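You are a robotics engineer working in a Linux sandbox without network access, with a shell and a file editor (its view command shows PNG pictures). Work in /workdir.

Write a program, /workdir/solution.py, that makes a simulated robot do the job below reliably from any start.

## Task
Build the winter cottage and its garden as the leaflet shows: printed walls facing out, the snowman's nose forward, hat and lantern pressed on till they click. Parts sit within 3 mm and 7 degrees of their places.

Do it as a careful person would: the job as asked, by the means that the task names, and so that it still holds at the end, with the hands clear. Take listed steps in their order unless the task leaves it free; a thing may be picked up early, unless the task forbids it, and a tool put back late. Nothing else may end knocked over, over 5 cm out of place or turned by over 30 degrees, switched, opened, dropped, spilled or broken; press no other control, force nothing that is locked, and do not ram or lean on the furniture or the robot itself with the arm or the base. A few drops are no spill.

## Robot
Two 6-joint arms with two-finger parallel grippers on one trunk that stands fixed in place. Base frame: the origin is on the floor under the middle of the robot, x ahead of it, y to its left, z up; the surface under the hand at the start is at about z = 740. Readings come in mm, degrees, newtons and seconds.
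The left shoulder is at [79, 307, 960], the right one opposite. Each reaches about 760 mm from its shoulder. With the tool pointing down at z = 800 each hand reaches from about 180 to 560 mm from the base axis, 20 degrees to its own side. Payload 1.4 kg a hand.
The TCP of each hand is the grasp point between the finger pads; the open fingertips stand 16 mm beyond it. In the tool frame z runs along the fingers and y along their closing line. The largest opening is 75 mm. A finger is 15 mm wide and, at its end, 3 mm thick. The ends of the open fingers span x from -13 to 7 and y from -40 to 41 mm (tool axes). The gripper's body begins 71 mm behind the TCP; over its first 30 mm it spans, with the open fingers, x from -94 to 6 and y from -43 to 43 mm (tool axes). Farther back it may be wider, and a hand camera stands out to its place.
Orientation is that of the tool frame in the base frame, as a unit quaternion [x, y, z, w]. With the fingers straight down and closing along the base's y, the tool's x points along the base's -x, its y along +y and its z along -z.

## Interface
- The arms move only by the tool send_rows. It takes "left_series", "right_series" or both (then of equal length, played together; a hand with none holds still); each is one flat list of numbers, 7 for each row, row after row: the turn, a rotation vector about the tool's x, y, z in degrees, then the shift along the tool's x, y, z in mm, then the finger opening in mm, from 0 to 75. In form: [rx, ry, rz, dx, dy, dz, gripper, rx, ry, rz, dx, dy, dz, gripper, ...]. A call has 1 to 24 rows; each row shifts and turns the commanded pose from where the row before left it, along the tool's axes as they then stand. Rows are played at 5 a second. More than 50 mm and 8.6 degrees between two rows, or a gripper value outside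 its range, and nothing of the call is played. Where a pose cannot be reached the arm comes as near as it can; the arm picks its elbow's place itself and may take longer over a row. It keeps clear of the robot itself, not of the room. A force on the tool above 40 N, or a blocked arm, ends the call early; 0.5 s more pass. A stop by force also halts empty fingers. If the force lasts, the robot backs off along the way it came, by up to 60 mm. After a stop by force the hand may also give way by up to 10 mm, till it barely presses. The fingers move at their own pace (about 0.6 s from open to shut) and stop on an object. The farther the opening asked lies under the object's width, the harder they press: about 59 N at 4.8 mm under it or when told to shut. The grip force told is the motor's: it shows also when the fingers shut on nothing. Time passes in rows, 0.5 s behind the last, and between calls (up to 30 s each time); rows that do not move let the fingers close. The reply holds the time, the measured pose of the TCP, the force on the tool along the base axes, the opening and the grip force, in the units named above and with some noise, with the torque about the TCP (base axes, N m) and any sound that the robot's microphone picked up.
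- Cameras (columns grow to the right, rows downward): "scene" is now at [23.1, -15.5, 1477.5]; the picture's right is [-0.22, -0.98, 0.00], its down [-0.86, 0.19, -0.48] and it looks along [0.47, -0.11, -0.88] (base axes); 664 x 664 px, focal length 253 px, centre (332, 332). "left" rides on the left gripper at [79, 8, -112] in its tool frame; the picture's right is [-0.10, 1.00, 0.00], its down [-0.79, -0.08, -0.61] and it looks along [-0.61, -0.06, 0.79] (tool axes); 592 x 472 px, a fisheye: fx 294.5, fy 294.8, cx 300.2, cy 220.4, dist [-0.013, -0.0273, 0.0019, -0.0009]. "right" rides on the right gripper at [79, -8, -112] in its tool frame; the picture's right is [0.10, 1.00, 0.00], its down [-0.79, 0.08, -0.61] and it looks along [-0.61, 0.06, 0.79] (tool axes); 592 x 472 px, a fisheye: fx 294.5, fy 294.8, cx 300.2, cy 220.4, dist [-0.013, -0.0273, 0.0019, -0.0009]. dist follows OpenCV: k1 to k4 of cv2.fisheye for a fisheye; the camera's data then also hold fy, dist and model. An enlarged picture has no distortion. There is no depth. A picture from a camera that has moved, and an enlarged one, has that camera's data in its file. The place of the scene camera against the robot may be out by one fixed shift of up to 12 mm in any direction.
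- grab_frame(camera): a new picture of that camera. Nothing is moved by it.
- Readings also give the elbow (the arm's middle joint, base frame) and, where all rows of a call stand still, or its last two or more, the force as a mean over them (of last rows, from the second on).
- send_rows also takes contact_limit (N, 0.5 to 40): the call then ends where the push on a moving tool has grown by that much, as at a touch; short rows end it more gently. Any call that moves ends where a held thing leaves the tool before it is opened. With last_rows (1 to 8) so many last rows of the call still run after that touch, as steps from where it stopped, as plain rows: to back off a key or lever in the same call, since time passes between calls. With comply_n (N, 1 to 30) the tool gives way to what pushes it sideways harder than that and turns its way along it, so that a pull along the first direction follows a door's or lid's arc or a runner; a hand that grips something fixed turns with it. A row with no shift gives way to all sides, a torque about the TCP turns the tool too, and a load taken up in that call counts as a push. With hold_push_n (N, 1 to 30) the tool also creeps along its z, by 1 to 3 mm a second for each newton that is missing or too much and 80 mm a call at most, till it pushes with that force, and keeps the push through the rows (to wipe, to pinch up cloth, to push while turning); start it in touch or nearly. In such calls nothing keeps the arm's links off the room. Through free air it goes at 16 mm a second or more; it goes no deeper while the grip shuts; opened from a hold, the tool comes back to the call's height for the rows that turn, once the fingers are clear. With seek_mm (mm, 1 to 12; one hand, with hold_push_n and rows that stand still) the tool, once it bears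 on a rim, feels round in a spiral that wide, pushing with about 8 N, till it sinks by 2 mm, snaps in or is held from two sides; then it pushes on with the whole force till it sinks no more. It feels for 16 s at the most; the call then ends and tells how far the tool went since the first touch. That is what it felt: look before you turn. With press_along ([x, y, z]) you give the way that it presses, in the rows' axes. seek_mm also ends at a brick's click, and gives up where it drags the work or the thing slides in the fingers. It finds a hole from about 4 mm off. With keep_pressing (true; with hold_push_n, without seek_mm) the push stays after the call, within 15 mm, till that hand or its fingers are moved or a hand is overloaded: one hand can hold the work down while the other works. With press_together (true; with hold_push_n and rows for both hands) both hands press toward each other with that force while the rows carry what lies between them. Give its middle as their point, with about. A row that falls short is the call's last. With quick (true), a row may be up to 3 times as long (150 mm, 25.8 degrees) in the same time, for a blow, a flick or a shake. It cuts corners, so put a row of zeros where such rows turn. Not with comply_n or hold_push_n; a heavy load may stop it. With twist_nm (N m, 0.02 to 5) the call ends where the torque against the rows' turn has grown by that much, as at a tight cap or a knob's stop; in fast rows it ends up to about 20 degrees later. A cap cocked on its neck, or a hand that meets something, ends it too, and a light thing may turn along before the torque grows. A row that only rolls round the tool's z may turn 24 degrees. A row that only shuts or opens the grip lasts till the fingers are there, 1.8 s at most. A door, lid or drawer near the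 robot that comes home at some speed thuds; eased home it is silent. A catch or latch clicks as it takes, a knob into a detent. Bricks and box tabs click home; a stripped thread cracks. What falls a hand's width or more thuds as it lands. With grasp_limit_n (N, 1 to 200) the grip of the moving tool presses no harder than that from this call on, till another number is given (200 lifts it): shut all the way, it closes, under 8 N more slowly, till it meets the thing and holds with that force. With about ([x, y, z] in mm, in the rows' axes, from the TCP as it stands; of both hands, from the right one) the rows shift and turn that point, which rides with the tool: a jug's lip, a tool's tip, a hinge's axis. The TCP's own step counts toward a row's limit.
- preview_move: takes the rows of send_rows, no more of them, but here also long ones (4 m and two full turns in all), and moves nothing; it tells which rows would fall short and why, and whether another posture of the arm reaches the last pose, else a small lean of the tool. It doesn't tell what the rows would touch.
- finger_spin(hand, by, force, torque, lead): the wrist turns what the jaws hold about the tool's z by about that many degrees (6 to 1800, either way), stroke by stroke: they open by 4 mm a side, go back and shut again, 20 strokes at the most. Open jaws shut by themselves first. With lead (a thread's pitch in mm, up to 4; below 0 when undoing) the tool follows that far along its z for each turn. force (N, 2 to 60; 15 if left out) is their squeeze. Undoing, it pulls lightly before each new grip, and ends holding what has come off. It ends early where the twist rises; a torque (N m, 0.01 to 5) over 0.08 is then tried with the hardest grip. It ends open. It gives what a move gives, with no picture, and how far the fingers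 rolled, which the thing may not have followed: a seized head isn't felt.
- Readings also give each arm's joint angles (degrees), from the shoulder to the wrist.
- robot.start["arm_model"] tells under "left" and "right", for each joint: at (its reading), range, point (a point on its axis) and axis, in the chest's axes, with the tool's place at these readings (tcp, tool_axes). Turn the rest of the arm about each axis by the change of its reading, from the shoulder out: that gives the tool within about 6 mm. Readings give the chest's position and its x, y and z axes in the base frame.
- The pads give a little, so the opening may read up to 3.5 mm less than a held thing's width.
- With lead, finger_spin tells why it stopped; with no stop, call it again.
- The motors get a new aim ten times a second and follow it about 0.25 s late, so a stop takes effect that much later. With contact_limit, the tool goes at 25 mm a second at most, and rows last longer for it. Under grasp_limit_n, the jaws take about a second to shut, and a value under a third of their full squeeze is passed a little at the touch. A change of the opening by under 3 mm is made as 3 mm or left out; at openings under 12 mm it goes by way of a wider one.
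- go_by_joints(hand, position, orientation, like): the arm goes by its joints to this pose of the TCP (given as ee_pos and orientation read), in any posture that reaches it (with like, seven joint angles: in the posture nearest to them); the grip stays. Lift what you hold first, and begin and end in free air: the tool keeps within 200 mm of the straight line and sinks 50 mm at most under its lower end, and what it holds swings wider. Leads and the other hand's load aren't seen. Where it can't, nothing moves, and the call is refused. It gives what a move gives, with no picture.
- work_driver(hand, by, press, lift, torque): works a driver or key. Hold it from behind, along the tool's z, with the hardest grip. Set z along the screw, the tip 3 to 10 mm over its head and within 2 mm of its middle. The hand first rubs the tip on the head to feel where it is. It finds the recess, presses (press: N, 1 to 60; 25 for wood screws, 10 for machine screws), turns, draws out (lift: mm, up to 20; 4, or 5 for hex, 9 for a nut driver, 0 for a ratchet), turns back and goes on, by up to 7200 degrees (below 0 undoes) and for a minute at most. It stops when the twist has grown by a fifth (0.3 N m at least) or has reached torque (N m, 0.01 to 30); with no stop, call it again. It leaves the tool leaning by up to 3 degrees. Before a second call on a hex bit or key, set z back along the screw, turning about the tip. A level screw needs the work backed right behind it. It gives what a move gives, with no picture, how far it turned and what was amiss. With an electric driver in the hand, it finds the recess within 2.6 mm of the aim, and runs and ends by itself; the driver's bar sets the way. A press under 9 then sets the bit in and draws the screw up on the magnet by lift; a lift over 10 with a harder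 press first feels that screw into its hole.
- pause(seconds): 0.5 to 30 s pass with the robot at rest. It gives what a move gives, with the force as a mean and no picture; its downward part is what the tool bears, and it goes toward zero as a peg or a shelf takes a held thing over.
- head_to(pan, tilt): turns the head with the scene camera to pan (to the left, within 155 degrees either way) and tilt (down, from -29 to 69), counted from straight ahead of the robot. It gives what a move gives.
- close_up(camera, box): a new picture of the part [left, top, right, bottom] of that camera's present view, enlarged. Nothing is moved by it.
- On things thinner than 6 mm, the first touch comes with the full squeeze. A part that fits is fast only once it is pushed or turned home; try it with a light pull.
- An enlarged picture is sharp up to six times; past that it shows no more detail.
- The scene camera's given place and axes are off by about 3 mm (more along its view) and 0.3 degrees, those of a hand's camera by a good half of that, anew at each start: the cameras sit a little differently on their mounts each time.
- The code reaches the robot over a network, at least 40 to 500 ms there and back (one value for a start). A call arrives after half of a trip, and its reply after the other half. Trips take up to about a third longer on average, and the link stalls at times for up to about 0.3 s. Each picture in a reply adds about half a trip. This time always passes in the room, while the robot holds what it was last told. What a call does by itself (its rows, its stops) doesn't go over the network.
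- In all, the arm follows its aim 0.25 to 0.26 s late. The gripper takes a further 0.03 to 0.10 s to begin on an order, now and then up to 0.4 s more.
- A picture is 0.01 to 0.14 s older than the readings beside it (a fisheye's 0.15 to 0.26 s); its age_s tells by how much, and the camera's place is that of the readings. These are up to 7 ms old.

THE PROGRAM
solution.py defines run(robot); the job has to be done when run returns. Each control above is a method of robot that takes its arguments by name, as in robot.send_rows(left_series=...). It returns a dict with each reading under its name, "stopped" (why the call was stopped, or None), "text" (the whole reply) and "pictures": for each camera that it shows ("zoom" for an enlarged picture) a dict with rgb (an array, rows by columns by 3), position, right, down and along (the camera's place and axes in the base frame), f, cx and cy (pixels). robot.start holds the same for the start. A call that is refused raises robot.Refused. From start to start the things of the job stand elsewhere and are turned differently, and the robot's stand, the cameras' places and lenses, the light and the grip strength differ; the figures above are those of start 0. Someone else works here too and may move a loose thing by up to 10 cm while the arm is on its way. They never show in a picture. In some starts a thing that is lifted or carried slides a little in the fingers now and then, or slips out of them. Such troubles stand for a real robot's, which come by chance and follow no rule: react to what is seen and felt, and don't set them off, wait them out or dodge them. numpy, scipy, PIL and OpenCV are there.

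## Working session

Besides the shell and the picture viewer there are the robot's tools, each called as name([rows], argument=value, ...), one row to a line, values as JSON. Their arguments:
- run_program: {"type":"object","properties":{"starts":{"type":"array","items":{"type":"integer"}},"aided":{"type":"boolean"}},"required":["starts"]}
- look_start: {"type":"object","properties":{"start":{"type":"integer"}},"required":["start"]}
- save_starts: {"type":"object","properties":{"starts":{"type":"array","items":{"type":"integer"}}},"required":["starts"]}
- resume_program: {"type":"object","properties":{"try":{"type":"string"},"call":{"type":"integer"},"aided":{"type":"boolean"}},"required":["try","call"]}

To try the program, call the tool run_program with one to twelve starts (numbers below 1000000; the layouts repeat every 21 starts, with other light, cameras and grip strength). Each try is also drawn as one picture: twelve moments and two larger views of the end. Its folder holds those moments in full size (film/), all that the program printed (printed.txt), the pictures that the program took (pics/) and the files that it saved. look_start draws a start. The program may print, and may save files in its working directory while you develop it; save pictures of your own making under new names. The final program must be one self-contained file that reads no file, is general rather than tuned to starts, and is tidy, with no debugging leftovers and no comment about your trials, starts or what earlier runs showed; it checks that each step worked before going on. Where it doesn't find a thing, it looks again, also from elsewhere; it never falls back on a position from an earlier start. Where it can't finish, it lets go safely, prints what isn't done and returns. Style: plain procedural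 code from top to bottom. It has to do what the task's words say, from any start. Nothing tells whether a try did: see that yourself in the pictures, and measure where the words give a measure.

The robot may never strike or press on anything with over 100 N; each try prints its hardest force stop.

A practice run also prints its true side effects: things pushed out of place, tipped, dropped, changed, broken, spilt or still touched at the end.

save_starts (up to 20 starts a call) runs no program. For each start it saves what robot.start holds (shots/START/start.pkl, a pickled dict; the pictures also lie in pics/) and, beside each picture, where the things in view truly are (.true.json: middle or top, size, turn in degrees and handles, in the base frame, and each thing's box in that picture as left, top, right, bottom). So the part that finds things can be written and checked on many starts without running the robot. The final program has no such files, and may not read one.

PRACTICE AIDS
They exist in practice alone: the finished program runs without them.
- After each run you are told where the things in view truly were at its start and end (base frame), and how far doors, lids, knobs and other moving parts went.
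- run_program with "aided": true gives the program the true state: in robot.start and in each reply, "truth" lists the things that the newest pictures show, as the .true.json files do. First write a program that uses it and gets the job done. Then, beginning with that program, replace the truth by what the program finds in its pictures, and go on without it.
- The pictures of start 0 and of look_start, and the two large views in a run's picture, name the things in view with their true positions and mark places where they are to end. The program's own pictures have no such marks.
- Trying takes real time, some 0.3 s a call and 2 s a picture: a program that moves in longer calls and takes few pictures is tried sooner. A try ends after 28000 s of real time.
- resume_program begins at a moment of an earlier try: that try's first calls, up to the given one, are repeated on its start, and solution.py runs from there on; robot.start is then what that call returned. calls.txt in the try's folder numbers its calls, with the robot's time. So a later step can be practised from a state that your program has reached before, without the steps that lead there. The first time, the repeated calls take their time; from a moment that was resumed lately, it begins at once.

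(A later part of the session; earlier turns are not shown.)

```bash
cd /workdir/dev; cat look.py; cat act.py
```

```text
# ---------------------------------------------------------------- looking

def zoom_box(lens, points, least):
    uv = project(lens, points)
    half = np.clip((uv.max(0) - uv.min(0)).max() / 2, least, 200)
    middle = np.clip((uv.max(0) + uv.min(0)) / 2, half, np.array(lens["rgb"].shape[1::-1]) - half)
    return [int(n) for n in np.hstack([middle - half, middle + half])]


def hand_view(cell, arm, points=None):
    """What a hand's camera sees: all of it, or enlarged round these points."""
    hand, T = arm["hand"], camera_pose(arm)
    if points is None:
        picture = cell["robot"].grab_frame(camera=hand)["pictures"][hand]
    else:
        box = zoom_box(dict(arm["lens"], T=T), points, 50)
        picture = cell["robot"].close_up(camera=hand, box=box)["pictures"]["zoom"]
    view = dict(make_view(picture), T=T)
    if "wood" in arm:
        view["wood"] = arm["wood"]
    return view


def hand_screens(cell, arm, with_load=True):
    T = tool_pose(arm)
    screens = [(hand_shape(arm["hand"], arm["width"] + 0.5), T, 1.5)]
    if arm["holds"] and with_load:
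        thing = cell["things"][arm["holds"]]
        screens.append((thing["form"], T @ thing["grip"], 2.0))
    return screens


def around(form, T, margin):
    """Points that span a shape with a margin."""
    low, high = form["corners"].min(0) - margin, form["corners"].max(0) + margin
    return apply(T, box(*np.stack([low, high], 1).ravel()))


def move_board(cell, name, T):
    """Gives a board a new pose, and with it all that stands in it."""
    change = T @ inv(cell["things"][name]["T"])
    for other, thing in standing(cell).items():
        if other == name or thing["on"] == name:
            thing["T"] = change @ thing["T"]


def board_marks(cell, arm, name):
    """The edges that show where a board is: its own, and those of the parts that wait in the rack or the holder."""
    members = [other for other, thing in standing(cell).items() if other == name or name != "base" and thing["on"] == name]
    screens = screens_of(cell, members, 1.5) + hand_screens(cell, arm)
    back = inv(cell["things"][name]["T"])
    members = [(cell["things"][other]["form"], back @ cell["things"][other]["T"]) for other in members]

    def marks(view, T):
        placed = [(form, T @ P, -0.2) for form, P in members]
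        return np.vstack([visible_marks(form, P, view["T"][:3, 3], screens + placed[:k] + placed[k + 1:])
                          for k, (form, P, _) in enumerate(placed)])
    return marks


def sight_board(cell, arm, views, name, pivot):
    """Finds a board in the hand's pictures, and shares what is amiss between the board and the arm's errors."""
    board, marks = cell["things"][name], board_marks(cell, arm, name)
    for shift, angle in ((0.25, 0.05) if name == "base" else (1.2, 0.4), (10, 3)):
        own = spread((shift, shift, 0.15), (0.05, 0.05, angle))
        before = camera_doubt(arm, pivot) + own
        found = fit(views, marks, board["T"], pivot, 2 * before)
        trace_board(name, found, arm, views, marks, pivot)
        if found["share"] > 0.55 and found["count"] > 30 and found["surprise"] < 3.5:
            break
    else:
        return False
    for last in (False, True):
        if last:
            found = fit(views, marks, board["T"], pivot, before, False)
        doubt = arm["doubt"]
        learn_errors(arm, pivot, before, found)
        arm["doubt"] = arm["doubt"] if last else doubt
        T = shifted(board["T"], pivot, own @ np.linalg.solve(before, found["twist"]))
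        move_board(cell, name, pose(turn("z", heading(T)), (T[0, 3], T[1, 3], TABLE + BOARDS[name])))
        for view in views:
            view["T"] = camera_pose(arm)
    return True


def sight_thing(cell, arm, view, name, T, doubt):
    """Fits a standing thing to a hand's picture, starting at T."""
    form = cell["things"][name]["form"]
    screens = screens_of(cell, [name]) + hand_screens(cell, arm)
    found = fit_shape([view], form, T, doubt, screens)
    found["colour"] = colour_match(view, form, found["T"], screens)[0]
    trace(name, found, [view], form, found["T"], screens)
    return found


def sight_part(cell, arm, name):
    """Looks at a part from the hand over it and corrects its place. Tells whether it is about where it was thought."""
    thing, wide = cell["things"][name], hand_view(cell, arm)
    form = thing["form"]
    if thing["on"] in BOARDS:
        if not sight_board(cell, arm, [wide], thing["on"], thing["T"][:3, 3]):
            return False
        T, doubt = thing["T"], spread(0.5, (0.5, 0.5, 0.3) if thing["kind"] in FLAT else 1)
    else:
        screens = screens_of(cell, [name]) + hand_screens(cell, arm)
        score, T = match_near(wide, form, [thing["T"]], 9, screens)
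        say("near", name, round(score, 2), (T - thing["T"])[:3, 3])
        if score < 0.2:
            return False
        T = match_near(wide, form, [T], 2.4, screens)[1]
        spin = 0.1 if thing["kind"] in ROUND and abs(T[2, 2]) > 0.99 else 6
        doubt = spread((1, 1, 0.2), (0.3, 0.3, spin)) + 0.5 * camera_doubt(arm, apply(T, form["centre"]))
    found = sight_thing(cell, arm, hand_view(cell, arm, around(form, T, 8)), name, T, doubt)
    if found["share"] < 0.35:
        return False
    thing["T"] = found["T"]
    return True


def sight_load(cell, arm, views, doubt):
    """Fits the held part to the hand's pictures; doubt is given in mm and degrees along the tool's axes."""
    thing, T = cell["things"][arm["holds"]], tool_pose(arm)
    screens = screens_of(cell) + hand_screens(cell, arm, False)
    pinch = apply(T, (0, 0, GRIPS[thing["kind"]][1]))
    found = fit(views, lambda view, now: visible_marks(thing["form"], now, view["T"][:3, 3], screens),
                T @ thing["grip"], pinch, spread(*doubt, T[:3, :3]))
    found["colour"] = colour_match(views[-1], thing["form"], found["T"], screens)[0]
    trace("held " + arm["holds"], found, views, thing["form"], found["T"], screens)
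    return found


def scene_views(cell):
    """The table as the head sees it with the arms out of the way: enlarged piece by piece, and whole."""
    for arm in cell["arms"].values():
        park(cell, arm)
    wide = make_view(cell["robot"].grab_frame(camera="scene")["pictures"]["scene"])
    tiles = []
    for x in (580, 310):
        for y in (260, -60, -380):
            box = zoom_box(wide, [(x, y, 750)], 0.25 * wide["f"])
            tiles.append(make_view(cell["robot"].close_up(camera="scene", box=box)["pictures"]["zoom"]))
    views = mosaic(tiles), wide
    for view in views:
        view["T"] = cell["level"] @ view["T"]
    return views


def survey(cell):
    """Finds the boards, the leaflet and the loose parts. The base, level on the table, sets the frame for all."""
    view, wide = scene_views(cell)
    T = find_base(cell, view)
    if T is None:
        return False
    eye = view["T"][:3, 3]
    level = pose(turn("z", heading(T)), eye + (T[:3, 3] - eye) * (TABLE + BOARDS["base"] - eye[2]) / (T[2, 3] - eye[2]))
    cell["level"] = level @ inv(T)
    view["T"], wide["T"] = cell["level"] @ view["T"], cell["level"] @ wide["T"]
    add_thing(cell, "base", "base", level)
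    find_rack(cell, view)
    find_holder(cell, view)
    find_leaflet(cell, wide)
    for name in ("roof", "green tree", "teal tree", "snowman body", "tea light", "gold tree", "snowman head",
                 "lamp post", "lantern", "hat"):
        add_thing(cell, name, name, None)
        score, T, on = find_part(cell, view, name)
        if score > 0.2:
            cell["things"][name].update(T=T, on=on)
    sides = np.hstack([apply(thing["T"], thing["form"]["corners"])[:, 1] for thing in standing(cell).values()])
    cell["band"] = sides.min() - 25, sides.max() + 25
    return True


def calibrate(cell, arm):
    """Looks at the base from several postures, to learn how the arm's links stand off their motors."""
    base = cell["things"]["base"]["T"][:3, 3]
    bearing = np.degrees(np.arctan2(base[1] - 300 * SIDE[arm["hand"]], base[0] - 60))
    used = np.zeros((0, 6))
    poses = np.array([pose(R, base + (0, 0, 10) - far * R @ (-0.3, 0, 0.95) + turn("z", bearing) @ (ahead, aside, 0))
                      for spin in range(-120, 121, 30) for lean in (-15, 0, 15, 30) for roll in (-25, 0, 25)
                      for R in [turn("z", bearing + spin) @ turn("y", -lean) @ turn("x", roll) @ DOWN]
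                      for far in (140, 190) for ahead in (-110, -40, 40) for aside in (-70, 70)])
    costs = pose_costs(arm, lifted(poses, -30), 75, room_maps(cell))
    poses, costs = poses[costs < 4], costs[costs < 4]
    joints = inverse(arm["hand"], poses) / (15, 15, 20, 20, 20, 45)
    for k in range(5):
        worth = -costs if k == 0 else np.linalg.norm(joints[:, None] - used, axis=2).min(1) - 0.2 * costs
        used = np.vstack([used, joints[worth.argmax()]])
        travel(cell, arm, poses[worth.argmax()], 75)
        view = hand_view(cell, arm)
        if sight_board(cell, arm, [view], "base", base) and "wood" not in arm:
            arm["wood"] = wood_colour(view)
    return "wood" in arm


# ---------------------------------------------------------------- taking and setting down

DEPTHS = {"tea light": RECESS_DEPTH, "roof": 6, "snowman head": 24, "hat": 7, "lantern": 5.5}  # how far each goes in
PINNED = ("snowman head", "hat", "lantern")


def settle_at(cell, arm, T, within):
    """Moves the tool to T, and corrects once or twice if it rests farther off than that."""
    for _ in range(3):
        glide(cell, arm, T)
        trace_miss(arm, T)
        if np.linalg.norm(tool_pose(arm)[:3, 3] - T[:3, 3]) < within:
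            break


def still_holds(cell, arm):
    """Whether the fingers are as far apart as the part is wide; if not, the part counts as lost."""
    thing = cell["things"][arm["holds"]]
    if arm["width"] < max(0.8, 0.6 * GRIPS[thing["kind"]][2] - 1.5):
        say("LOST", arm["holds"], arm["width"])
        thing.update(last=tool_pose(arm) @ thing["grip"], T=None, on=None)
        arm["holds"] = None
    return arm["holds"] is not None


def take(cell, name, arm, tool):
    """Looks at a part from above, grips it and lifts it. Tells whether the hand then holds it."""
    thing = cell["things"][name]
    _, pad, width, squeeze = GRIPS[thing["kind"]]
    G = inv(thing["T"]) @ tool
    top = apply(thing["T"], thing["form"]["corners"])[:, 2].max()
    travel(cell, arm, lifted(tool, max(top + 10 - apply(tool, (0, 0, 16))[2], 35)), width + 11)
    if not sight_part(cell, arm, name):
        thing.update(last=thing["T"], T=None)
        return False
    tool = thing["T"] @ G
    high = tool_pose(arm)[2, 3] - tool[2, 3]
    over = lifted(tool, high - 6)
    follow(cell, arm, np.vstack([between(tool_pose(arm), over, eased(0)), between(over, tool, eased(high / 14))]))
    trace_miss(arm, tool)
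    if np.linalg.norm(tool_pose(arm)[:3, 3] - tool[:3, 3]) > 1.3:
        settle_at(cell, arm, tool, 1.5)
    got = set_fingers(cell, arm, 0, grasp_limit_n=squeeze)
    say("gripped", name, got, DEV["last"][arm["hand"] + "_grip_force"])
    if not max(0.8, width - 6) < got < width + 3.5:
        set_fingers(cell, arm, width + 11)
        glide(cell, arm, lifted(tool_pose(arm), 30), 10)
        return False
    grip = inv(tool_pose(arm)) @ thing["T"]
    grip[1, 3] = inv(G)[1, 3]
    thing.update(grip=grip, on=arm["hand"])
    arm["holds"] = name
    glide(cell, arm, lifted(tool_pose(arm), 18), 6)
    return still_holds(cell, arm)


def load_pose(cell, arm):
    return tool_pose(arm) @ cell["things"][arm["holds"]]["grip"]


def nearest_likeness(cell, arm, goal):
    """The goal, turned to where the hand can best set its load down; None if it can't at all."""
    thing = cell["things"][arm["holds"]]
    goals = goal @ likenesses(thing["kind"])
    costs = pose_costs(arm, goals @ inv(thing["grip"]), GRIPS[thing["kind"]][2] + 7, room_maps(cell))
    if not np.isfinite(costs.min()):
        costs = strain(arm, goals @ inv(thing["grip"]))
    return goals[costs.argmin()]


def clear_rise(cell, form, goal):
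    """How far over its goal a part is clear of everything."""
    points = apply(goal, form["skin"][:, :3])
    return (height_at(widened(height_map(cell), 4), points) - points[:, 2]).max()


def look_at_both(cell, arm, goal, on):
    """Finds the held part in the hand, and its goal against the camera. Returns the goal, or None if a look failed."""
    thing = cell["things"][arm["holds"]]
    form = thing["form"]
    views = [hand_view(cell, arm)]
    views.append(hand_view(cell, arm, np.vstack([around(form, T, 4) for T in (goal, load_pose(cell, arm))])))
    if on in cell["things"]:
        board = on if on in BOARDS else "base"
        place = inv(cell["things"][on]["T"]) @ goal
        if not sight_board(cell, arm, views, board, goal[:3, 3]):
            return None
        if on not in BOARDS:
            found = sight_thing(cell, arm, views[1], on, cell["things"][on]["T"], spread((0.5, 0.5, 0.1), (0.4, 0.4, 0.01)))
            cell["things"][on]["T"] = found["T"]
        goal = cell["things"][on]["T"] @ place
    for doubt in (((1.5, 1.5, 1.2), (1.5, 2.5, 1.5)), ((4, 2, 4), (3, 10, 3))):
        found = sight_load(cell, arm, views[1:], doubt)
        if found["share"] > 0.45:
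            thing["grip"] = inv(tool_pose(arm)) @ found["T"]
            break
    return goal


def goal_axes(cell, arm, goal):
    """The pose of the part's leading end at its goal, with y along the fingers' closing line and z up."""
    across = (goal @ inv(cell["things"][arm["holds"]]["grip"]))[:3, 1] * (1, 1, 0)
    across /= np.linalg.norm(across)
    end = (0, 0, -PEG_DEPTH if cell["things"][arm["holds"]]["kind"] in FLAT else 0)
    return pose(np.stack([np.cross(across, (0, 0, 1)), across, (0, 0, 1)], 1), apply(goal, end))


def off_goal(cell, arm, goal):
    """How far the held part's leading end is from its goal: along, across, up."""
    axes = goal_axes(cell, arm, goal)
    return (inv(axes) @ load_pose(cell, arm) @ inv(goal) @ axes)[:3, 3]


def steer(cell, arm, goal, rows, pushes=None):
    """Moves the held part through rows of: along, across and up from its goal, and its tilt toward along."""
    axes = goal_axes(cell, arm, goal)
    tool = inv(axes) @ goal @ inv(cell["things"][arm["holds"]]["grip"])
    arm["touch"] = inv(tool)[:3, 3]
    follow(cell, arm, [axes @ pose(turn("y", row[3]), row[:3]) @ tool for row in rows], pushes)
    off = off_goal(cell, arm, goal)
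    say("steer to", np.round(rows[-1], 1), "off", off.round(1), DEV["last"][arm["hand"] + "_contact_force"], arm["width"])
    return off


def legs(start, *stops):
    """Rows for steer: straight, eased legs from stop to stop; each stop ends with the mm to go in a row."""
    rows = [np.hstack([start, 0])[:4]]
    for stop in stops:
        way = np.array(stop[:4]) - rows[-1]
        rows += list(rows[-1] + np.outer(eased(np.linalg.norm(way) / stop[4] - 1), way))
    return np.array(rows[1:])


def line_up(cell, arm, goal, aim, within):
    """Brings the held part to rest at this row for steer, with corrections as the readings ask."""
    off = off_goal(cell, arm, goal)
    for _ in range(4):
        off = steer(cell, arm, goal, legs(off, tuple(aim) + (9,)))
        if np.hypot(*(off - aim[:3])[:2]) < within:
            break
    return off


def pass_gables(cell, arm, goal):
    """Lowers a side wall between the gables, one corner first."""
    off = line_up(cell, arm, goal, (-3, 0, 70, 6), 1.0)
    rows = legs(np.hstack([off, 6]), (-3, 0, 59.5, 6, 5), (0, 0, 59, 6, 3), (0, 0, 51, 6, 4))
    off = steer(cell, arm, goal, rows)
    return steer(cell, arm, goal, legs(np.hstack([off, 6]), (0, 0, 40, 0, 6), (0, 0, 14, 0, 10)))


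def feel_round(cell, arm, goal, height, tilt):
    """Slides the lightly pressed part round in a growing spiral, so that it drops in, and then lowers it."""
    k = np.arange(22)
    radius = 1 + 0.27 * k
    spiral = np.stack([radius * np.sin(k * 1.05) - tilt / 3, radius * np.cos(k * 1.05), 0 * k + height - 3, 0 * k + tilt], 1)
    steer(cell, arm, goal, spiral)
    k = np.arange(12)
    radius = 3.3 - 0.3 * k
    return steer(cell, arm, goal, np.stack([radius * np.sin(k * 1.05), radius * np.cos(k * 1.05),
                                            np.linspace(height - 4, -2, 12), np.linspace(tilt, 0, 12)], 1))


def note_touch(cell, arm, height):
    """The held part lies so many mm lower than thought: moves it along the camera's line of sight."""
    T = load_pose(cell, arm)
    ray = T[:3, 3] - camera_pose(arm)[:3, 3]
    cell["things"][arm["holds"]]["grip"] = inv(tool_pose(arm)) @ pose(None, -height * ray / ray[2]) @ T


def insert(cell, arm, goal, on):
    """Works the held part into its goal. Returns the goal as last seen if the part went in, else None."""
    kind = cell["things"][arm["holds"]]["kind"]
    depth = DEPTHS.get(kind, PEG_DEPTH)
    if kind == "side wall" and clear_rise(cell, cell["forms"][kind], goal) > 40:
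        pass_gables(cell, arm, goal)
    for attempt in range(6):
        off = line_up(cell, arm, goal, (0, 0, depth + 3.5, 0), 0.6 if kind in PINNED else 0.9)
        off = steer(cell, arm, goal, legs(off, (0, 0, max(depth - 8, -3), 0, 2)))
        if off[2] > max(depth - 4.5, 1.8):
            if off[2] < depth + 4:
                note_touch(cell, arm, off[2] - depth + 0.5)
            if attempt == 0 or kind in PINNED:
                if attempt > 0:
                    steer(cell, arm, goal, legs(off, (0, 0, depth + 8, 0, 5)))
                    goal = look_at_both(cell, arm, goal, on)
                if goal is None or not still_holds(cell, arm):
                    return None
                continue
            tilt = 4 * (-1) ** attempt
            line_up(cell, arm, goal, (-tilt / 3, 0, depth + 3, tilt), 2)
            off = feel_round(cell, arm, goal, depth, tilt)
        elif depth > 6:
            off = steer(cell, arm, goal, legs(off, (0, 0, -3, 0, 4)))
        if not still_holds(cell, arm):
            return None
        if off[2] < max(depth - 4.5, 1.8):
            return goal
    return None


def press_home(cell, arm, goal):
    """Presses the held part straight down, harder and harder, till it clicks."""
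    for force in (10, 18, 26):
        forces = np.hstack([np.linspace(0, force, 8), [force] * 3, np.linspace(force, 0, 5)])
        steer(cell, arm, goal, [(0, 0, -1, 0)] * len(forces), np.outer(forces, (0, 0, -1)))
        if "click" in arm["text"]:
            return True
    return False


def let_go(cell, arm, T, on):
    """Opens the fingers round the part, which now stands at T, and lifts them clear of it."""
    thing = cell["things"][arm["holds"]]
    glide(cell, arm, lifted(tool_pose(arm), -0.3))
    set_fingers(cell, arm, GRIPS[thing["kind"]][2] + 8)
    thing.update(T=T, on=on)
    arm["holds"] = None
    top = apply(T, thing["form"]["corners"])[:, 2].max()
    glide(cell, arm, lifted(tool_pose(arm), max(top + 8 - apply(tool_pose(arm), (0, 0, 16))[2], 25)), 12)


def put(cell, arm, goal, on):
    """Carries the held part to its goal on a board, a pin or the table, and leaves it there. Tells whether it sits."""
    name = arm["holds"]
    thing = cell["things"][name]
    turned = nearest_likeness(cell, arm, goal)
    likeness_back = inv(turned) @ goal
    travel(cell, arm, lifted(turned, clear_rise(cell, thing["form"], turned) + 11) @ inv(thing["grip"]))
    if not still_holds(cell, arm):
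        return False
    seen = look_at_both(cell, arm, turned, on)
    say(truth(name.split()[0]))
    if seen is not None and on is None:
        steer(cell, arm, seen, legs(off_goal(cell, arm, seen), (0, 0, 3, 0, 6), (0, 0, -3, 0, 2)))
    elif seen is not None:
        seen = insert(cell, arm, seen, on)
    if seen is None:
        say("GAVE UP", name)
        if arm["holds"]:
            steer(cell, arm, turned, legs(off_goal(cell, arm, turned), (0, 0, 0, 0, 3)))
            let_go(cell, arm, load_pose(cell, arm), None)
        return False
    if thing["kind"] in ("hat", "lantern") and on is not None:
        say("clicked", press_home(cell, arm, seen))
    goal = seen @ likeness_back
    let_go(cell, arm, goal, on if on in BOARDS or on is None else "base")
    found = sight_thing(cell, arm, hand_view(cell, arm, around(thing["form"], goal, 10)), name, goal,
                        spread((0.6, 0.6, 3), (1.5, 1.5, 4 if name == "snowman head" else 0.5)))
    say(truth(name.split()[0]))
    return found["share"] > 0.4


def install(cell, name, on, place):
    """Brings a part to its place, by way of stopovers where need be. Tells whether it sits there."""
    thing = cell["things"][name]
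    for _ in range(8):
        if thing["T"] is None and not search(cell, name):
            return False
        move = plan_move(cell, name, cell["things"][on]["T"] @ place)
        if move is None:
            say("NO PLAN", name)
            return False
        say("plan", name, move["hand"], move["on"], round(move["cost"], 1), inverse(move["hand"], move["tool"]).round())
        arm = cell["arms"][move["hand"]]
        for other in cell["arms"].values():
            if other is not arm:
                park(cell, other)
        final = move["on"] == "goal"
        if take(cell, name, arm, move["tool"]):
            goal = cell["things"][on]["T"] @ place if final else move["to"]
            if put(cell, arm, goal, on if final else move["on"]) and final:
                return True
    return False


def search(cell, name):
    """Looks for a part whose place isn't known."""
    thing = cell["things"][name]
    view, _ = scene_views(cell)
    score, T, on = find_part(cell, view, name)
    say("search", name, score, T if T is None else T[:3, 3], on)
    if score > 0.2:
        thing.update(T=T, on=on)
    return score > 0.2


def begin(robot):
    cell = {"robot": robot, "forms": kit_shapes(), "things": {}, "grips": {}, "level": np.eye(4),
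            "arms": {hand: new_arm(robot.start, hand) for hand in SIDE}}
    for arm in cell["arms"].values():
        sync_command(cell, arm)
    robot.head_to(pan=0, tilt=60)
    return cell
```

```bash
cd /workdir/dev; cat head.py kin.py geo.py vis.py
```

```text
import cv2
import numpy as np
from scipy.ndimage import gaussian_filter1d, maximum_filter1d
from scipy.spatial import ConvexHull
from scipy.spatial.transform import Rotation

PIXEL_CENTRE = 0.5
TABLE = 740.0


# ---------------------------------------------------------------- poses and the arms' geometry

SIDE = {"left": 1.0, "right": -1.0}
JOINT_RANGE = np.array([[-148, 173], [-88, 118], [2, 175], [-88, 88], [2, 178], [-118, 118.0]])
UPPER, FORE, BEND = 264.0, np.hypot(60, 245), np.arctan2(60, 245)
REACH = 512.0
DOWN = np.diag([-1.0, 1, -1])


def rot(vector):
    """Rotation matrix of a rotation vector in radians."""
    x, y, z = vector
    a = np.sqrt(x * x + y * y + z * z)
    K = np.array([[0, -z, y], [z, 0, -x], [-y, x, 0.0]])
    if a < 1e-9:
        return np.eye(3) + K
    return np.eye(3) + np.sin(a) / a * K + (1 - np.cos(a)) / (a * a) * K @ K


def rotvec(R):
    return Rotation.from_matrix(R).as_rotvec()


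def turn(axis, degrees):
    axis = np.eye(3)["xyz".index(axis)] if isinstance(axis, str) else np.asarray(axis, float)
    return rot(axis * np.radians(degrees))


def pose(R=None, p=(0, 0, 0)):
    T = np.eye(4)
    if R is not None:
        T[:3, :3] = R
    T[:3, 3] = p
    return T


def inv(T):
    return pose(T[:3, :3].T, -T[:3, :3].T @ T[:3, 3])


def apply(T, points):
    return np.asarray(points, float) @ T[:3, :3].T + T[:3, 3]


def arm_frames(hand, q):
    """Joint points, joint axes and the tool's pose at joint angles q (degrees)."""
    s = SIDE[hand]
    points = np.array([[60, 300 * s, 919.1], [80, 300 * s, 960], [80, 300 * s, 1224], [20, 300 * s, 1469],
                       [20, 300 * s, 1543], [20, 300 * s, 1543.0]])
    axes = np.array([[0, 0, -s], [0, 1, 0], [0, 1, 0], [0, 1, 0], [-s, 0, 0], [0, 1, 0.0]])
    T = np.eye(4)
    for i in range(6):
        R = turn(axes[i], q[i])
        step = pose(R, points[i] - R @ points[i])
        points[i], axes[i] = apply(T, points[i]), T[:3, :3] @ axes[i]
        T = T @ step
    return points, axes, T @ pose(np.array([[1, 0, 0], [0, 0, -s], [0, s, 0]]), (64, 133.7 * s, 1543))


def forward(hand, q):
    return arm_frames(hand, q)[2]


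def wrist_place(hand, T):
    """Tool poses as: first joint, reach and height of the fourth joint, its pitch, fifth and sixth joint."""
    s = SIDE[hand]
    wrist = T[..., :3, 3] - 44 * T[..., :3, 0] - 166.3 * T[..., :3, 2] - (60, 300 * s, 960)
    azimuth = np.arctan2(wrist[..., 1], wrist[..., 0])
    c, n = np.cos(azimuth)[..., None], np.sin(azimuth)[..., None]
    out, aside, up = c * T[..., 0, :3] + n * T[..., 1, :3], c * T[..., 1, :3] - n * T[..., 0, :3], T[..., 2, :3]
    pitch = np.arctan2(out[..., 2], up[..., 2]) % (2 * np.pi)
    hinge = np.cos(pitch)[..., None] * out - np.sin(pitch)[..., None] * up
    return np.stack([np.degrees(-s * azimuth), np.hypot(wrist[..., 0], wrist[..., 1]) - 20 - 74 * np.sin(pitch),
                     wrist[..., 2] - 74 * np.cos(pitch), np.degrees(pitch),
                     np.degrees(np.arccos(np.clip(-s * aside[..., 2], -1, 1))),
                     np.degrees(np.arctan2(s * hinge[..., 1], hinge[..., 0]))], -1)


def joints_at(place):
    """Joint angles, elbow up, for such a place; one that is too far is drawn in at the same height."""
    q1, r, h, pitch, q5, q6 = np.moveaxis(place, -1, 0)
    r = np.minimum(r, np.sqrt(np.maximum((REACH + 2) ** 2 - h * h, 1)))
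    c = np.clip((r * r + h * h - UPPER ** 2 - FORE ** 2) / (2 * UPPER * FORE), -1, 1)
    q2 = np.degrees(np.arctan2(r, h) - np.arctan2(FORE * np.sqrt(1 - c * c), UPPER + FORE * c))
    q3 = np.degrees(np.arccos(c) + BEND)
    return np.stack([q1, q2, q3, pitch - q2 - q3, q5, q6], -1)


def inverse(hand, T):
    return joints_at(wrist_place(hand, T))


def read_pose(reply, hand):
    return pose(Rotation.from_quat(reply[hand + "_orientation"]).as_matrix(), reply[hand + "_ee_pos"])


def read_joints(reply, hand):
    return np.array(reply[hand + "_joint angles"], float)[[0, 1, 3, 4, 5, 6]]


def best_joints(reply, hand):
    """The joint angles that agree best with the rounded readings of joints, elbow and tool."""
    q = read_joints(reply, hand)
    points, axes, T = arm_frames(hand, q)
    told = read_pose(reply, hand)
    tool = np.radians(np.cross(axes, T[:3, 3] - points)).T
    elbow = np.radians(np.cross(axes, points[2] - points)).T * [1, 1, 0, 0, 0, 0]
    A = np.vstack([np.eye(6) / 0.035, tool / 0.08, elbow / 0.35])
    b = np.hstack([np.zeros(6), (told[:3, 3] - T[:3, 3]) / 0.08, (reply[hand + "_elbow"] - points[2]) / 0.35])
    return q + np.linalg.lstsq(A, b, rcond=None)[0]


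# ---------------------------------------------------------------- shapes

def solid(points):
    """A convex piece: its faces as half-spaces, and a sphere around it."""
    points = np.asarray(points, float)
    faces = np.unique(ConvexHull(points).equations.round(5), axis=0)
    centre = (points.min(0) + points.max(0)) / 2
    return {"normals": faces[:, :3], "offsets": faces[:, 3], "centre": centre, "corners": points,
            "radius": np.linalg.norm(points - centre, axis=1).max()}


def box(x0, x1, y0, y1, z0, z1):
    return np.array([[x, y, z] for x in (x0, x1) for y in (y0, y1) for z in (z0, z1)], float)


def ring(r, z, n=24, centre=(0, 0)):
    a = np.arange(n) * 2 * np.pi / n
    return np.stack([centre[0] + r * np.cos(a), centre[1] + r * np.sin(a), np.full(n, float(z))], 1)


def line_marks(a, b, step=2.0, bright=(0, 0, 0), trim=0.6):
    """Points along a straight edge, as rows of: point, tangent, way to the brighter side (zero if unknown)."""
    a, b = np.asarray(a, float), np.asarray(b, float)
    length = np.linalg.norm(b - a)
    n = max(2, int(round(length / step)))
    trim = min(trim, length / 4)
    t = (b - a) / length
    points = a + np.outer(trim + (np.arange(n) + 0.5) / n * (length - 2 * trim), t)
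    return np.hstack([points, np.tile(t, (n, 1)), np.tile(bright, (n, 1))])


def loop_marks(corners, step=2.0, bright=0):
    """Edges of a closed outline; for a level, counter-clockwise one, bright is +1 inside or -1 outside."""
    corners = np.asarray(corners, float)
    marks = []
    for a, b in zip(corners, np.roll(corners, -1, 0)):
        inward = np.cross([0, 0, 1], b - a) / np.linalg.norm(b - a)
        marks.append(line_marks(a, b, step, bright * inward))
    return np.vstack(marks)


def circle_marks(r, z, centre=(0, 0), step=2.0, bright=0):
    n = max(16, int(2 * np.pi * r / step))
    out = ring(1, 0, n)
    return np.hstack([ring(r, z, n, centre), np.cross([0, 0, 1], out), -bright * out])


def rectangle(cx, cy, lx, ly, z):
    return [(cx - lx / 2, cy - ly / 2, z), (cx + lx / 2, cy - ly / 2, z),
            (cx + lx / 2, cy + ly / 2, z), (cx - lx / 2, cy + ly / 2, z)]


def surface_points(corners, step):
    """Points with normals spread over the faces of a convex piece."""
    hull = ConvexHull(corners)
    rows = []
    for triangle, face in zip(hull.simplices, hull.equations):
        a, b, c = hull.points[triangle]
        n = int(np.ceil(max(np.linalg.norm(b - a), np.linalg.norm(c - a), np.linalg.norm(c - b)) / step * 1.5))
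        i, j = np.nonzero(np.add.outer(np.arange(n + 1), np.arange(n + 1)) <= n)
        points = a + np.outer(i / n, b - a) + np.outer(j / n, c - a)
        rows.append(np.hstack([points, np.tile(face[:3], (len(i), 1))]))
    rows = np.vstack(rows)
    return rows[np.unique(np.round(rows[:, :3] / step + 0.21), axis=0, return_index=True)[1]]


def whole(solids, marks, contour, skin, materials):
    corners = np.vstack([piece["corners"] for piece in solids])
    centre = (corners.min(0) + corners.max(0)) / 2
    return {"solids": solids, "marks": np.vstack([np.zeros((0, 9))] + list(marks)), "skin": skin,
            "contour": np.array(contour, float).reshape(-1, 4), "materials": np.array(materials, "U6"),
            "corners": corners, "centre": centre, "radius": np.linalg.norm(corners - centre, axis=1).max()}


def shape(pieces, marks=(), contour=(), step=3.0):
    """pieces: (corners of a convex piece, its material); marks: edges; contour: profile of the round faces."""
    solids = [solid(corners) for corners, _ in pieces]
    skin, materials = [], []
    for corners, material in pieces:
        rows = surface_points(corners, step)
        rows = rows[distance_to(solids, rows[:, :3] + 0.4 * rows[:, 3:]) > 0]
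        skin.append(rows)
        materials += [material] * len(rows)
    return whole(solids, marks, contour, np.vstack(skin), materials)


def turned_shape(sections, circles, pieces=(), marks=(), step=2.0):
    """A round part. sections: convex (radius, height) profiles with materials; circles: its sharp rims."""
    contour, pieces = [], list(pieces)
    for profile, material in sections:
        pieces.append((np.vstack([ring(r, z, 20) for r, z in profile]), material))
        for (r0, z0), (r1, z1) in zip(profile, profile[1:]):
            length = np.hypot(r1 - r0, z1 - z0)
            n = max(1, int(round(length / 1.2)))
            for t in (np.arange(n) + 0.5) / n:
                contour.append((r0 + t * (r1 - r0), z0 + t * (z1 - z0), (z1 - z0) / length, (r0 - r1) / length))
    marks = list(marks) + [circle_marks(r, z, step=1.4) for r, z in circles]
    return shape(pieces, marks, contour, step)


def joined(members):
    """One shape made of several (shape, pose)."""
    marks, skin, solids = [], [], []
    for form, T in members:
        R = T[:3, :3].T
        marks.append(np.hstack([apply(T, form["marks"][:, :3]), form["marks"][:, 3:6] @ R, form["marks"][:, 6:] @ R]))
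        skin.append(np.hstack([apply(T, form["skin"][:, :3]), form["skin"][:, 3:] @ R]))
        solids += [solid(apply(T, piece["corners"])) for piece in form["solids"]]
    return whole(solids, marks, [], np.vstack(skin), np.hstack([form["materials"] for form, _ in members]))


def distance_to(solids, points):
    """Distance of each point from the nearest piece (negative inside; never too large)."""
    best = np.full(len(points), np.inf)
    for piece in solids:
        best = np.minimum(best, (points @ piece["normals"].T + piece["offsets"]).max(1))
    return best


def hidden(solids, eye, points, grow):
    """Which points are hidden from the eye by the pieces, these grown by so many mm."""
    out = np.zeros(len(points), bool)
    rays = points - eye
    squares = (rays * rays).sum(1)
    for piece in solids:
        t = np.clip(rays @ (piece["centre"] - eye) / squares, 0, 1)
        near = np.linalg.norm(eye + t[:, None] * rays - piece["centre"], axis=1) < piece["radius"] + abs(grow)
        near = np.nonzero(near & ~out)[0]
        if len(near) == 0:
            continue
        start = piece["normals"] @ eye + piece["offsets"] - grow
        slope = rays[near] @ piece["normals"].T
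        slope[np.abs(slope) < 1e-9] = 1e-9
        t = -start / slope
        enter = np.where(slope < 0, t, 0).max(1)
        leave = np.where(slope > 0, t, 1).min(1)
        out[near] = np.maximum(enter, 0) < np.minimum(leave, 1)
    return out


def covered(screens, eye, points):
    """screens: (shape, pose, margin) of everything that may stand in the way."""
    out = np.zeros(len(points), bool)
    rays = points - eye
    squares = (rays * rays).sum(1)
    for form, T, margin in screens:
        middle = apply(T, form["centre"]) - eye
        t = np.clip(rays @ middle / squares, 0, 1)
        near = np.nonzero(~out & (np.linalg.norm(t[:, None] * rays - middle, axis=1) < form["radius"] + abs(margin)))[0]
        if len(near):
            back = inv(T)
            out[near] = hidden(form["solids"], apply(back, eye), apply(back, points[near]), margin)
    return out


def visible_marks(form, T, eye, screens=()):
    """The edges of a shape at pose T that the eye sees, in the base frame."""
    local = apply(inv(T), eye)
    marks = [form["marks"]]
    if len(form["contour"]):
        r, z, nr, nz = form["contour"].T
        c = (nr * r + nz * (z - local[2])) / np.maximum(nr * np.hypot(local[0], local[1]), 1e-9)
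        ok = np.abs(c) < 0.98
        for sign in (-1, 1):
            a = np.arctan2(local[1], local[0]) + sign * np.arccos(c[ok])
            points = np.stack([r[ok] * np.cos(a), r[ok] * np.sin(a), z[ok]], 1)
            tangents = np.cross(np.stack([nr[ok] * np.cos(a), nr[ok] * np.sin(a), nz[ok]], 1), points - local)
            tangents /= np.linalg.norm(tangents, axis=1, keepdims=True)
            marks.append(np.hstack([points, tangents, 0 * points]))
    marks = np.vstack(marks)
    marks = marks[~hidden(form["solids"], local, marks[:, :3], -0.08)]
    marks = np.hstack([apply(T, marks[:, :3]), marks[:, 3:6] @ T[:3, :3].T, marks[:, 6:] @ T[:3, :3].T])
    return marks[~covered(screens, eye, marks[:, :3])]


# ---------------------------------------------------------------- pictures

def make_view(picture):
    """A picture with its camera: T holds the camera's right, down, along and place."""
    axes = np.array([picture["right"], picture["down"], picture["along"]], float).T
    rgb = np.asarray(picture["rgb"], np.float32)
    return {"T": pose(Rotation.from_matrix(axes).as_matrix(), picture["position"]), "rgb": rgb, "f": picture["f"],
            "fy": picture.get("fy", picture["f"]), "cx": picture["cx"], "cy": picture["cy"],
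            "dist": picture["dist"] if picture.get("model") == "fisheye" else None}


def project(view, points):
    x, y, z = np.moveaxis(apply(inv(view["T"]), points), -1, 0)
    if view["dist"] is None:
        scale = 1 / np.maximum(z, 1.0)
    else:
        r = np.maximum(np.hypot(x, y), 1e-9)
        t = np.minimum(np.arctan2(r, z), 1.5)
        k = view["dist"]
        scale = t * (1 + t * t * (k[0] + t * t * (k[1] + t * t * (k[2] + t * t * k[3])))) / r
    return np.stack([view["cx"] + view["f"] * x * scale, view["cy"] + view["fy"] * y * scale], -1) - PIXEL_CENTRE


def in_picture(view, uv, margin=3):
    height, width = view["rgb"].shape[:2]
    ok = (uv[..., 0] > margin) & (uv[..., 0] < width - 1 - margin) & (uv[..., 1] > margin)
    ok &= uv[..., 1] < height - 1 - margin
    if view["dist"] is not None:
        ok &= np.hypot(uv[..., 0] - view["cx"], uv[..., 1] - view["cy"]) < 285
    return ok


def sample(image, uv):
    uv = np.asarray(uv, np.float32)
    return cv2.remap(image, uv[..., 0], uv[..., 1], cv2.INTER_LINEAR, borderMode=cv2.BORDER_REPLICATE)


def shifted(T, pivot, twist):
    """The pose T, shifted by twist[:3] and turned by twist[3:] about the pivot."""
    R = rot(twist[3:])
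    return pose(R, pivot + twist[:3] - R @ pivot) @ T


def spread(shift, degrees, R=np.eye(3)):
    """Covariance of a pose that is unsure by these mm and degrees along the axes R."""
    cov = np.zeros((6, 6))
    cov[:3, :3] = R @ np.diag(np.broadcast_to(shift, 3) ** 2.0) @ R.T
    cov[3:, 3:] = R @ np.diag(np.radians(np.broadcast_to(degrees, 3)) ** 2) @ R.T
    return cov


def picture_edges(view, marks, pivot):
    """Where the edge points fall in the picture, their normals, and how they move with a twist about the pivot."""
    uv = project(view, marks[:, :3])
    flow = np.stack([project(view, marks[:, :3] + 0.1 * e) - uv for e in np.eye(3)], 2) * 10
    tangent = np.einsum("nij,nj->ni", flow, marks[:, 3:6])
    length = np.linalg.norm(tangent, axis=1)
    scale = np.linalg.norm(flow, axis=(1, 2)) / np.sqrt(2)
    normal = np.stack([-tangent[:, 1], tangent[:, 0]], 1) / np.maximum(length, 1e-9)[:, None]
    side = np.sign(np.einsum("ni,nij,nj->n", normal, flow, marks[:, 6:]))
    normal[side < 0] *= -1
    motion = np.concatenate([flow, np.cross((marks[:, :3] - pivot)[:, None, :], flow)], 2)
    ok = in_picture(view, uv) & (length > 0.25 * scale)
    return {"uv": uv[ok], "normal": normal[ok], "signed": side[ok] != 0, "motion": motion[ok], "scale": scale[ok]}


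def edge_maps(rgb, shrink):
    """Edge strength (0 to 1) across 8 directions, then of a rise in brightness along 16."""
    tone = np.log(cv2.GaussianBlur(rgb, (0, 0), 0.7) + 30)
    tone = cv2.resize(tone, None, fx=1 / shrink, fy=1 / shrink, interpolation=cv2.INTER_AREA)
    tone = cv2.transform(tone, 2.2 * np.eye(3) - 0.4)
    gx, gy = (cv2.Sobel(tone, cv2.CV_32F, *d, scale=0.25) for d in ((1, 0), (0, 1)))
    xx, xy, yy, lx, ly = (cv2.transform(a, np.full((1, 3), 1 / 3)) for a in (gx * gx, gx * gy, gy * gy, gx, gy))
    maps = []
    for k in range(24):
        c, s = float(np.cos(k * np.pi / 8)), float(np.sin(k * np.pi / 8))
        along = np.sqrt(np.abs(s * s * xx - 2 * c * s * xy + c * c * yy))
        if k < 8:
            e = np.maximum(np.sqrt(np.abs(c * c * xx + 2 * c * s * xy + s * s * yy)) - along, 0)
        else:
            e = np.maximum(-c * lx - s * ly - along, 0)
        maps.append(cv2.GaussianBlur(e * e / (e * e + (0.1 if k < 8 else 0.25) ** 2), (0, 0), 0.8))
    return np.array(maps)


def coarse_search(views, edges, cov):
    """The twist within the covariance that lays most edge points on edges of the pictures."""
    rng = np.random.default_rng(0)
    root = np.linalg.cholesky(cov + 1e-12 * np.eye(6))
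    parts = []
    for view, e in zip(views, edges):
        if len(e["uv"]) < 5:
            continue
        keep = rng.permutation(len(e["uv"]))[:220]
        k = np.round(np.arctan2(e["normal"][keep, 1], e["normal"][keep, 0]) * 8 / np.pi).astype(int)
        motion = (e["motion"][keep] @ root).astype(np.float32)
        reach = np.sqrt((motion ** 2).sum((1, 2)).mean())
        low = np.maximum(e["uv"].min(0) - 3 * reach - 16, 0).astype(int)
        high = (e["uv"].max(0) + 3 * reach + 16).astype(int)
        parts.append((view["rgb"][low[1]:high[1], low[0]:high[0]], (e["uv"][keep] - low).astype(np.float32), motion,
                      np.where(e["signed"][keep], 8 + k % 16, k % 8), reach, {}))
    if not parts:
        return np.zeros(6)
    width, best = 1.0, np.zeros((1, 6))
    for count in (2500, 900, 600, 500, 400):
        tries = best[rng.integers(len(best), size=count)] + width * rng.standard_normal((count, 6))
        tries[:len(best)] = best
        score = -0.006 * (tries ** 2).sum(1)
        for rgb, uv, motion, channel, reach, maps in parts:
            least = np.log2(max(rgb.shape) / 450)
            shrink = int(2 ** np.clip(np.round(max(least, np.log2(reach * width / 3.5 + 1e-6))), 0, 3))
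            if shrink not in maps:
                maps[shrink] = edge_maps(rgb, shrink)
            at = (uv[:, :, None] + motion @ tries.T.astype(np.float32) + 0.5) / shrink
            u = np.clip(at[:, 0].astype(int), 0, maps[shrink].shape[2] - 1)
            v = np.clip(at[:, 1].astype(int), 0, maps[shrink].shape[1] - 1)
            score += maps[shrink][channel[:, None], v, u].sum(0) / sum(len(p[1]) for p in parts)
        best = tries[np.argsort(-score)[:max(4, count // 80)]]
        width *= 0.42
    return root @ best[0]


def nearest_edges(view, e, reach):
    """For each edge point, the distance along its normal to the best edge within reach, and that edge's strength."""
    steps = np.arange(-np.ceil(reach) - 1.5, np.ceil(reach) + 1.6, 0.5)
    along = e["normal"][:, ::-1] * [1, -1]
    line = e["uv"][:, None] + steps[None, :, None] * e["normal"][:, None]
    profile = sum(sample(view["rgb"], line + t * along[:, None]) for t in (-1, 0, 1)) / 3
    profile = gaussian_filter1d(profile, 1.2, axis=1, mode="nearest")
    rise = (profile[:, 2:] - profile[:, :-2]) / (profile.mean(1, keepdims=True) + 30)
    strength = np.where(e["signed"][:, None], np.maximum(rise.mean(2), 0), np.sqrt(rise.mean(2) ** 2 + 5 * rise.var(2)))
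    steps = steps[1:-1]
    peak = (strength[:, 1:-1] >= strength[:, :-2]) & (strength[:, 1:-1] > strength[:, 2:])
    worth = peak * strength[:, 1:-1] / (strength[:, 1:-1] + 0.06) * np.exp(-0.5 * (steps[1:-1] / (0.8 * reach)) ** 2)
    k = worth.argmax(1) + 1
    a, b, c = (strength[np.arange(len(k)), k + d] for d in (-1, 0, 1))
    offset = steps[k] + 0.25 * (a - c) / np.minimum(a - 2 * b + c, -1e-9)
    return np.clip(offset, -reach - 1, reach + 1), np.where(worth.max(1) > 0, b, 0)


def fit(views, find_marks, T, pivot, cov, search=True):
    """Fits edges to pictures, starting at pose T with the covariance cov about the pivot.

    find_marks(view, T) gives the visible edge points. Returns the pose, its covariance and the share of points on edges.
    """
    pivot = np.asarray(pivot, float)
    twist = np.zeros(6)
    if search:
        edges = [picture_edges(view, find_marks(view, T), pivot) for view in views]
        twist = coarse_search(views, edges, cov)
    prior = np.linalg.inv(cov + 1e-12 * np.eye(6))
    for reach in (4, 3, 2.5, 2, 2):
        now = shifted(T, pivot, twist)
        rows, offsets, weights, units = [np.zeros((0, 6))], [[]], [[]], [[]]
        for view in views:
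            e = picture_edges(view, find_marks(view, now), pivot + twist[:3])
            if len(e["uv"]) < 5:
                continue
            unit = max(1.0, 0.22 * np.median(e["scale"]))
            offset, strength = nearest_edges(view, e, reach * unit)
            rows.append(np.einsum("ni,nij->nj", e["normal"], e["motion"]) / unit)
            offsets.append(offset / unit)
            weights.append(strength ** 2 / (strength ** 2 + np.where(e["signed"], 0.05, 0.02) ** 2))
            units.append(np.full(len(offset), min(1.0, 150 / len(offset))))
        rows, offsets, weights, units = np.vstack(rows), np.hstack(offsets), np.hstack(weights), np.hstack(units)
        step = np.zeros(6)
        for _ in range(4):
            left = offsets - rows @ step
            w = units * weights / (1 + (left / (0.25 * reach)) ** 2) ** 2
            info = rows.T @ (w[:, None] * rows) + prior
            step = np.linalg.solve(info, rows.T @ (w * offsets) - prior @ twist)
        twist = twist + step
    share = float(np.mean(weights * (np.abs(offsets - rows @ step) < 1.0))) if len(rows) else 0.0
    return {"T": shifted(T, pivot, twist), "cov": np.linalg.inv(info), "share": share, "count": len(rows),
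            "twist": twist, "surprise": float(np.sqrt(twist @ prior @ twist))}


def mosaic(views):
    """Joins enlarged pictures, taken from one place, into one view."""
    f = max(view["f"] for view in views)
    spans = np.array([(np.array([[0, 0], view["rgb"].shape[1::-1]]) - (view["cx"], view["cy"])) * f / view["f"]
                      for view in views])
    low = np.floor(spans[:, 0].min(0))
    size = tuple(int(n) for n in spans[:, 1].max(0) - low)
    rgb = np.zeros(size[::-1] + (3,), np.float32)
    for view, span in zip(views, spans):
        k = f / view["f"]
        shift = span[0] - low + (k - 1) * PIXEL_CENTRE
        cv2.warpAffine(view["rgb"], np.array([[k, 0, shift[0]], [0, k, shift[1]]]), size, rgb, cv2.INTER_LINEAR,
                       cv2.BORDER_TRANSPARENT)
    return {"T": views[0]["T"], "rgb": rgb, "f": f, "fy": f, "cx": -low[0], "cy": -low[1], "dist": None}
```

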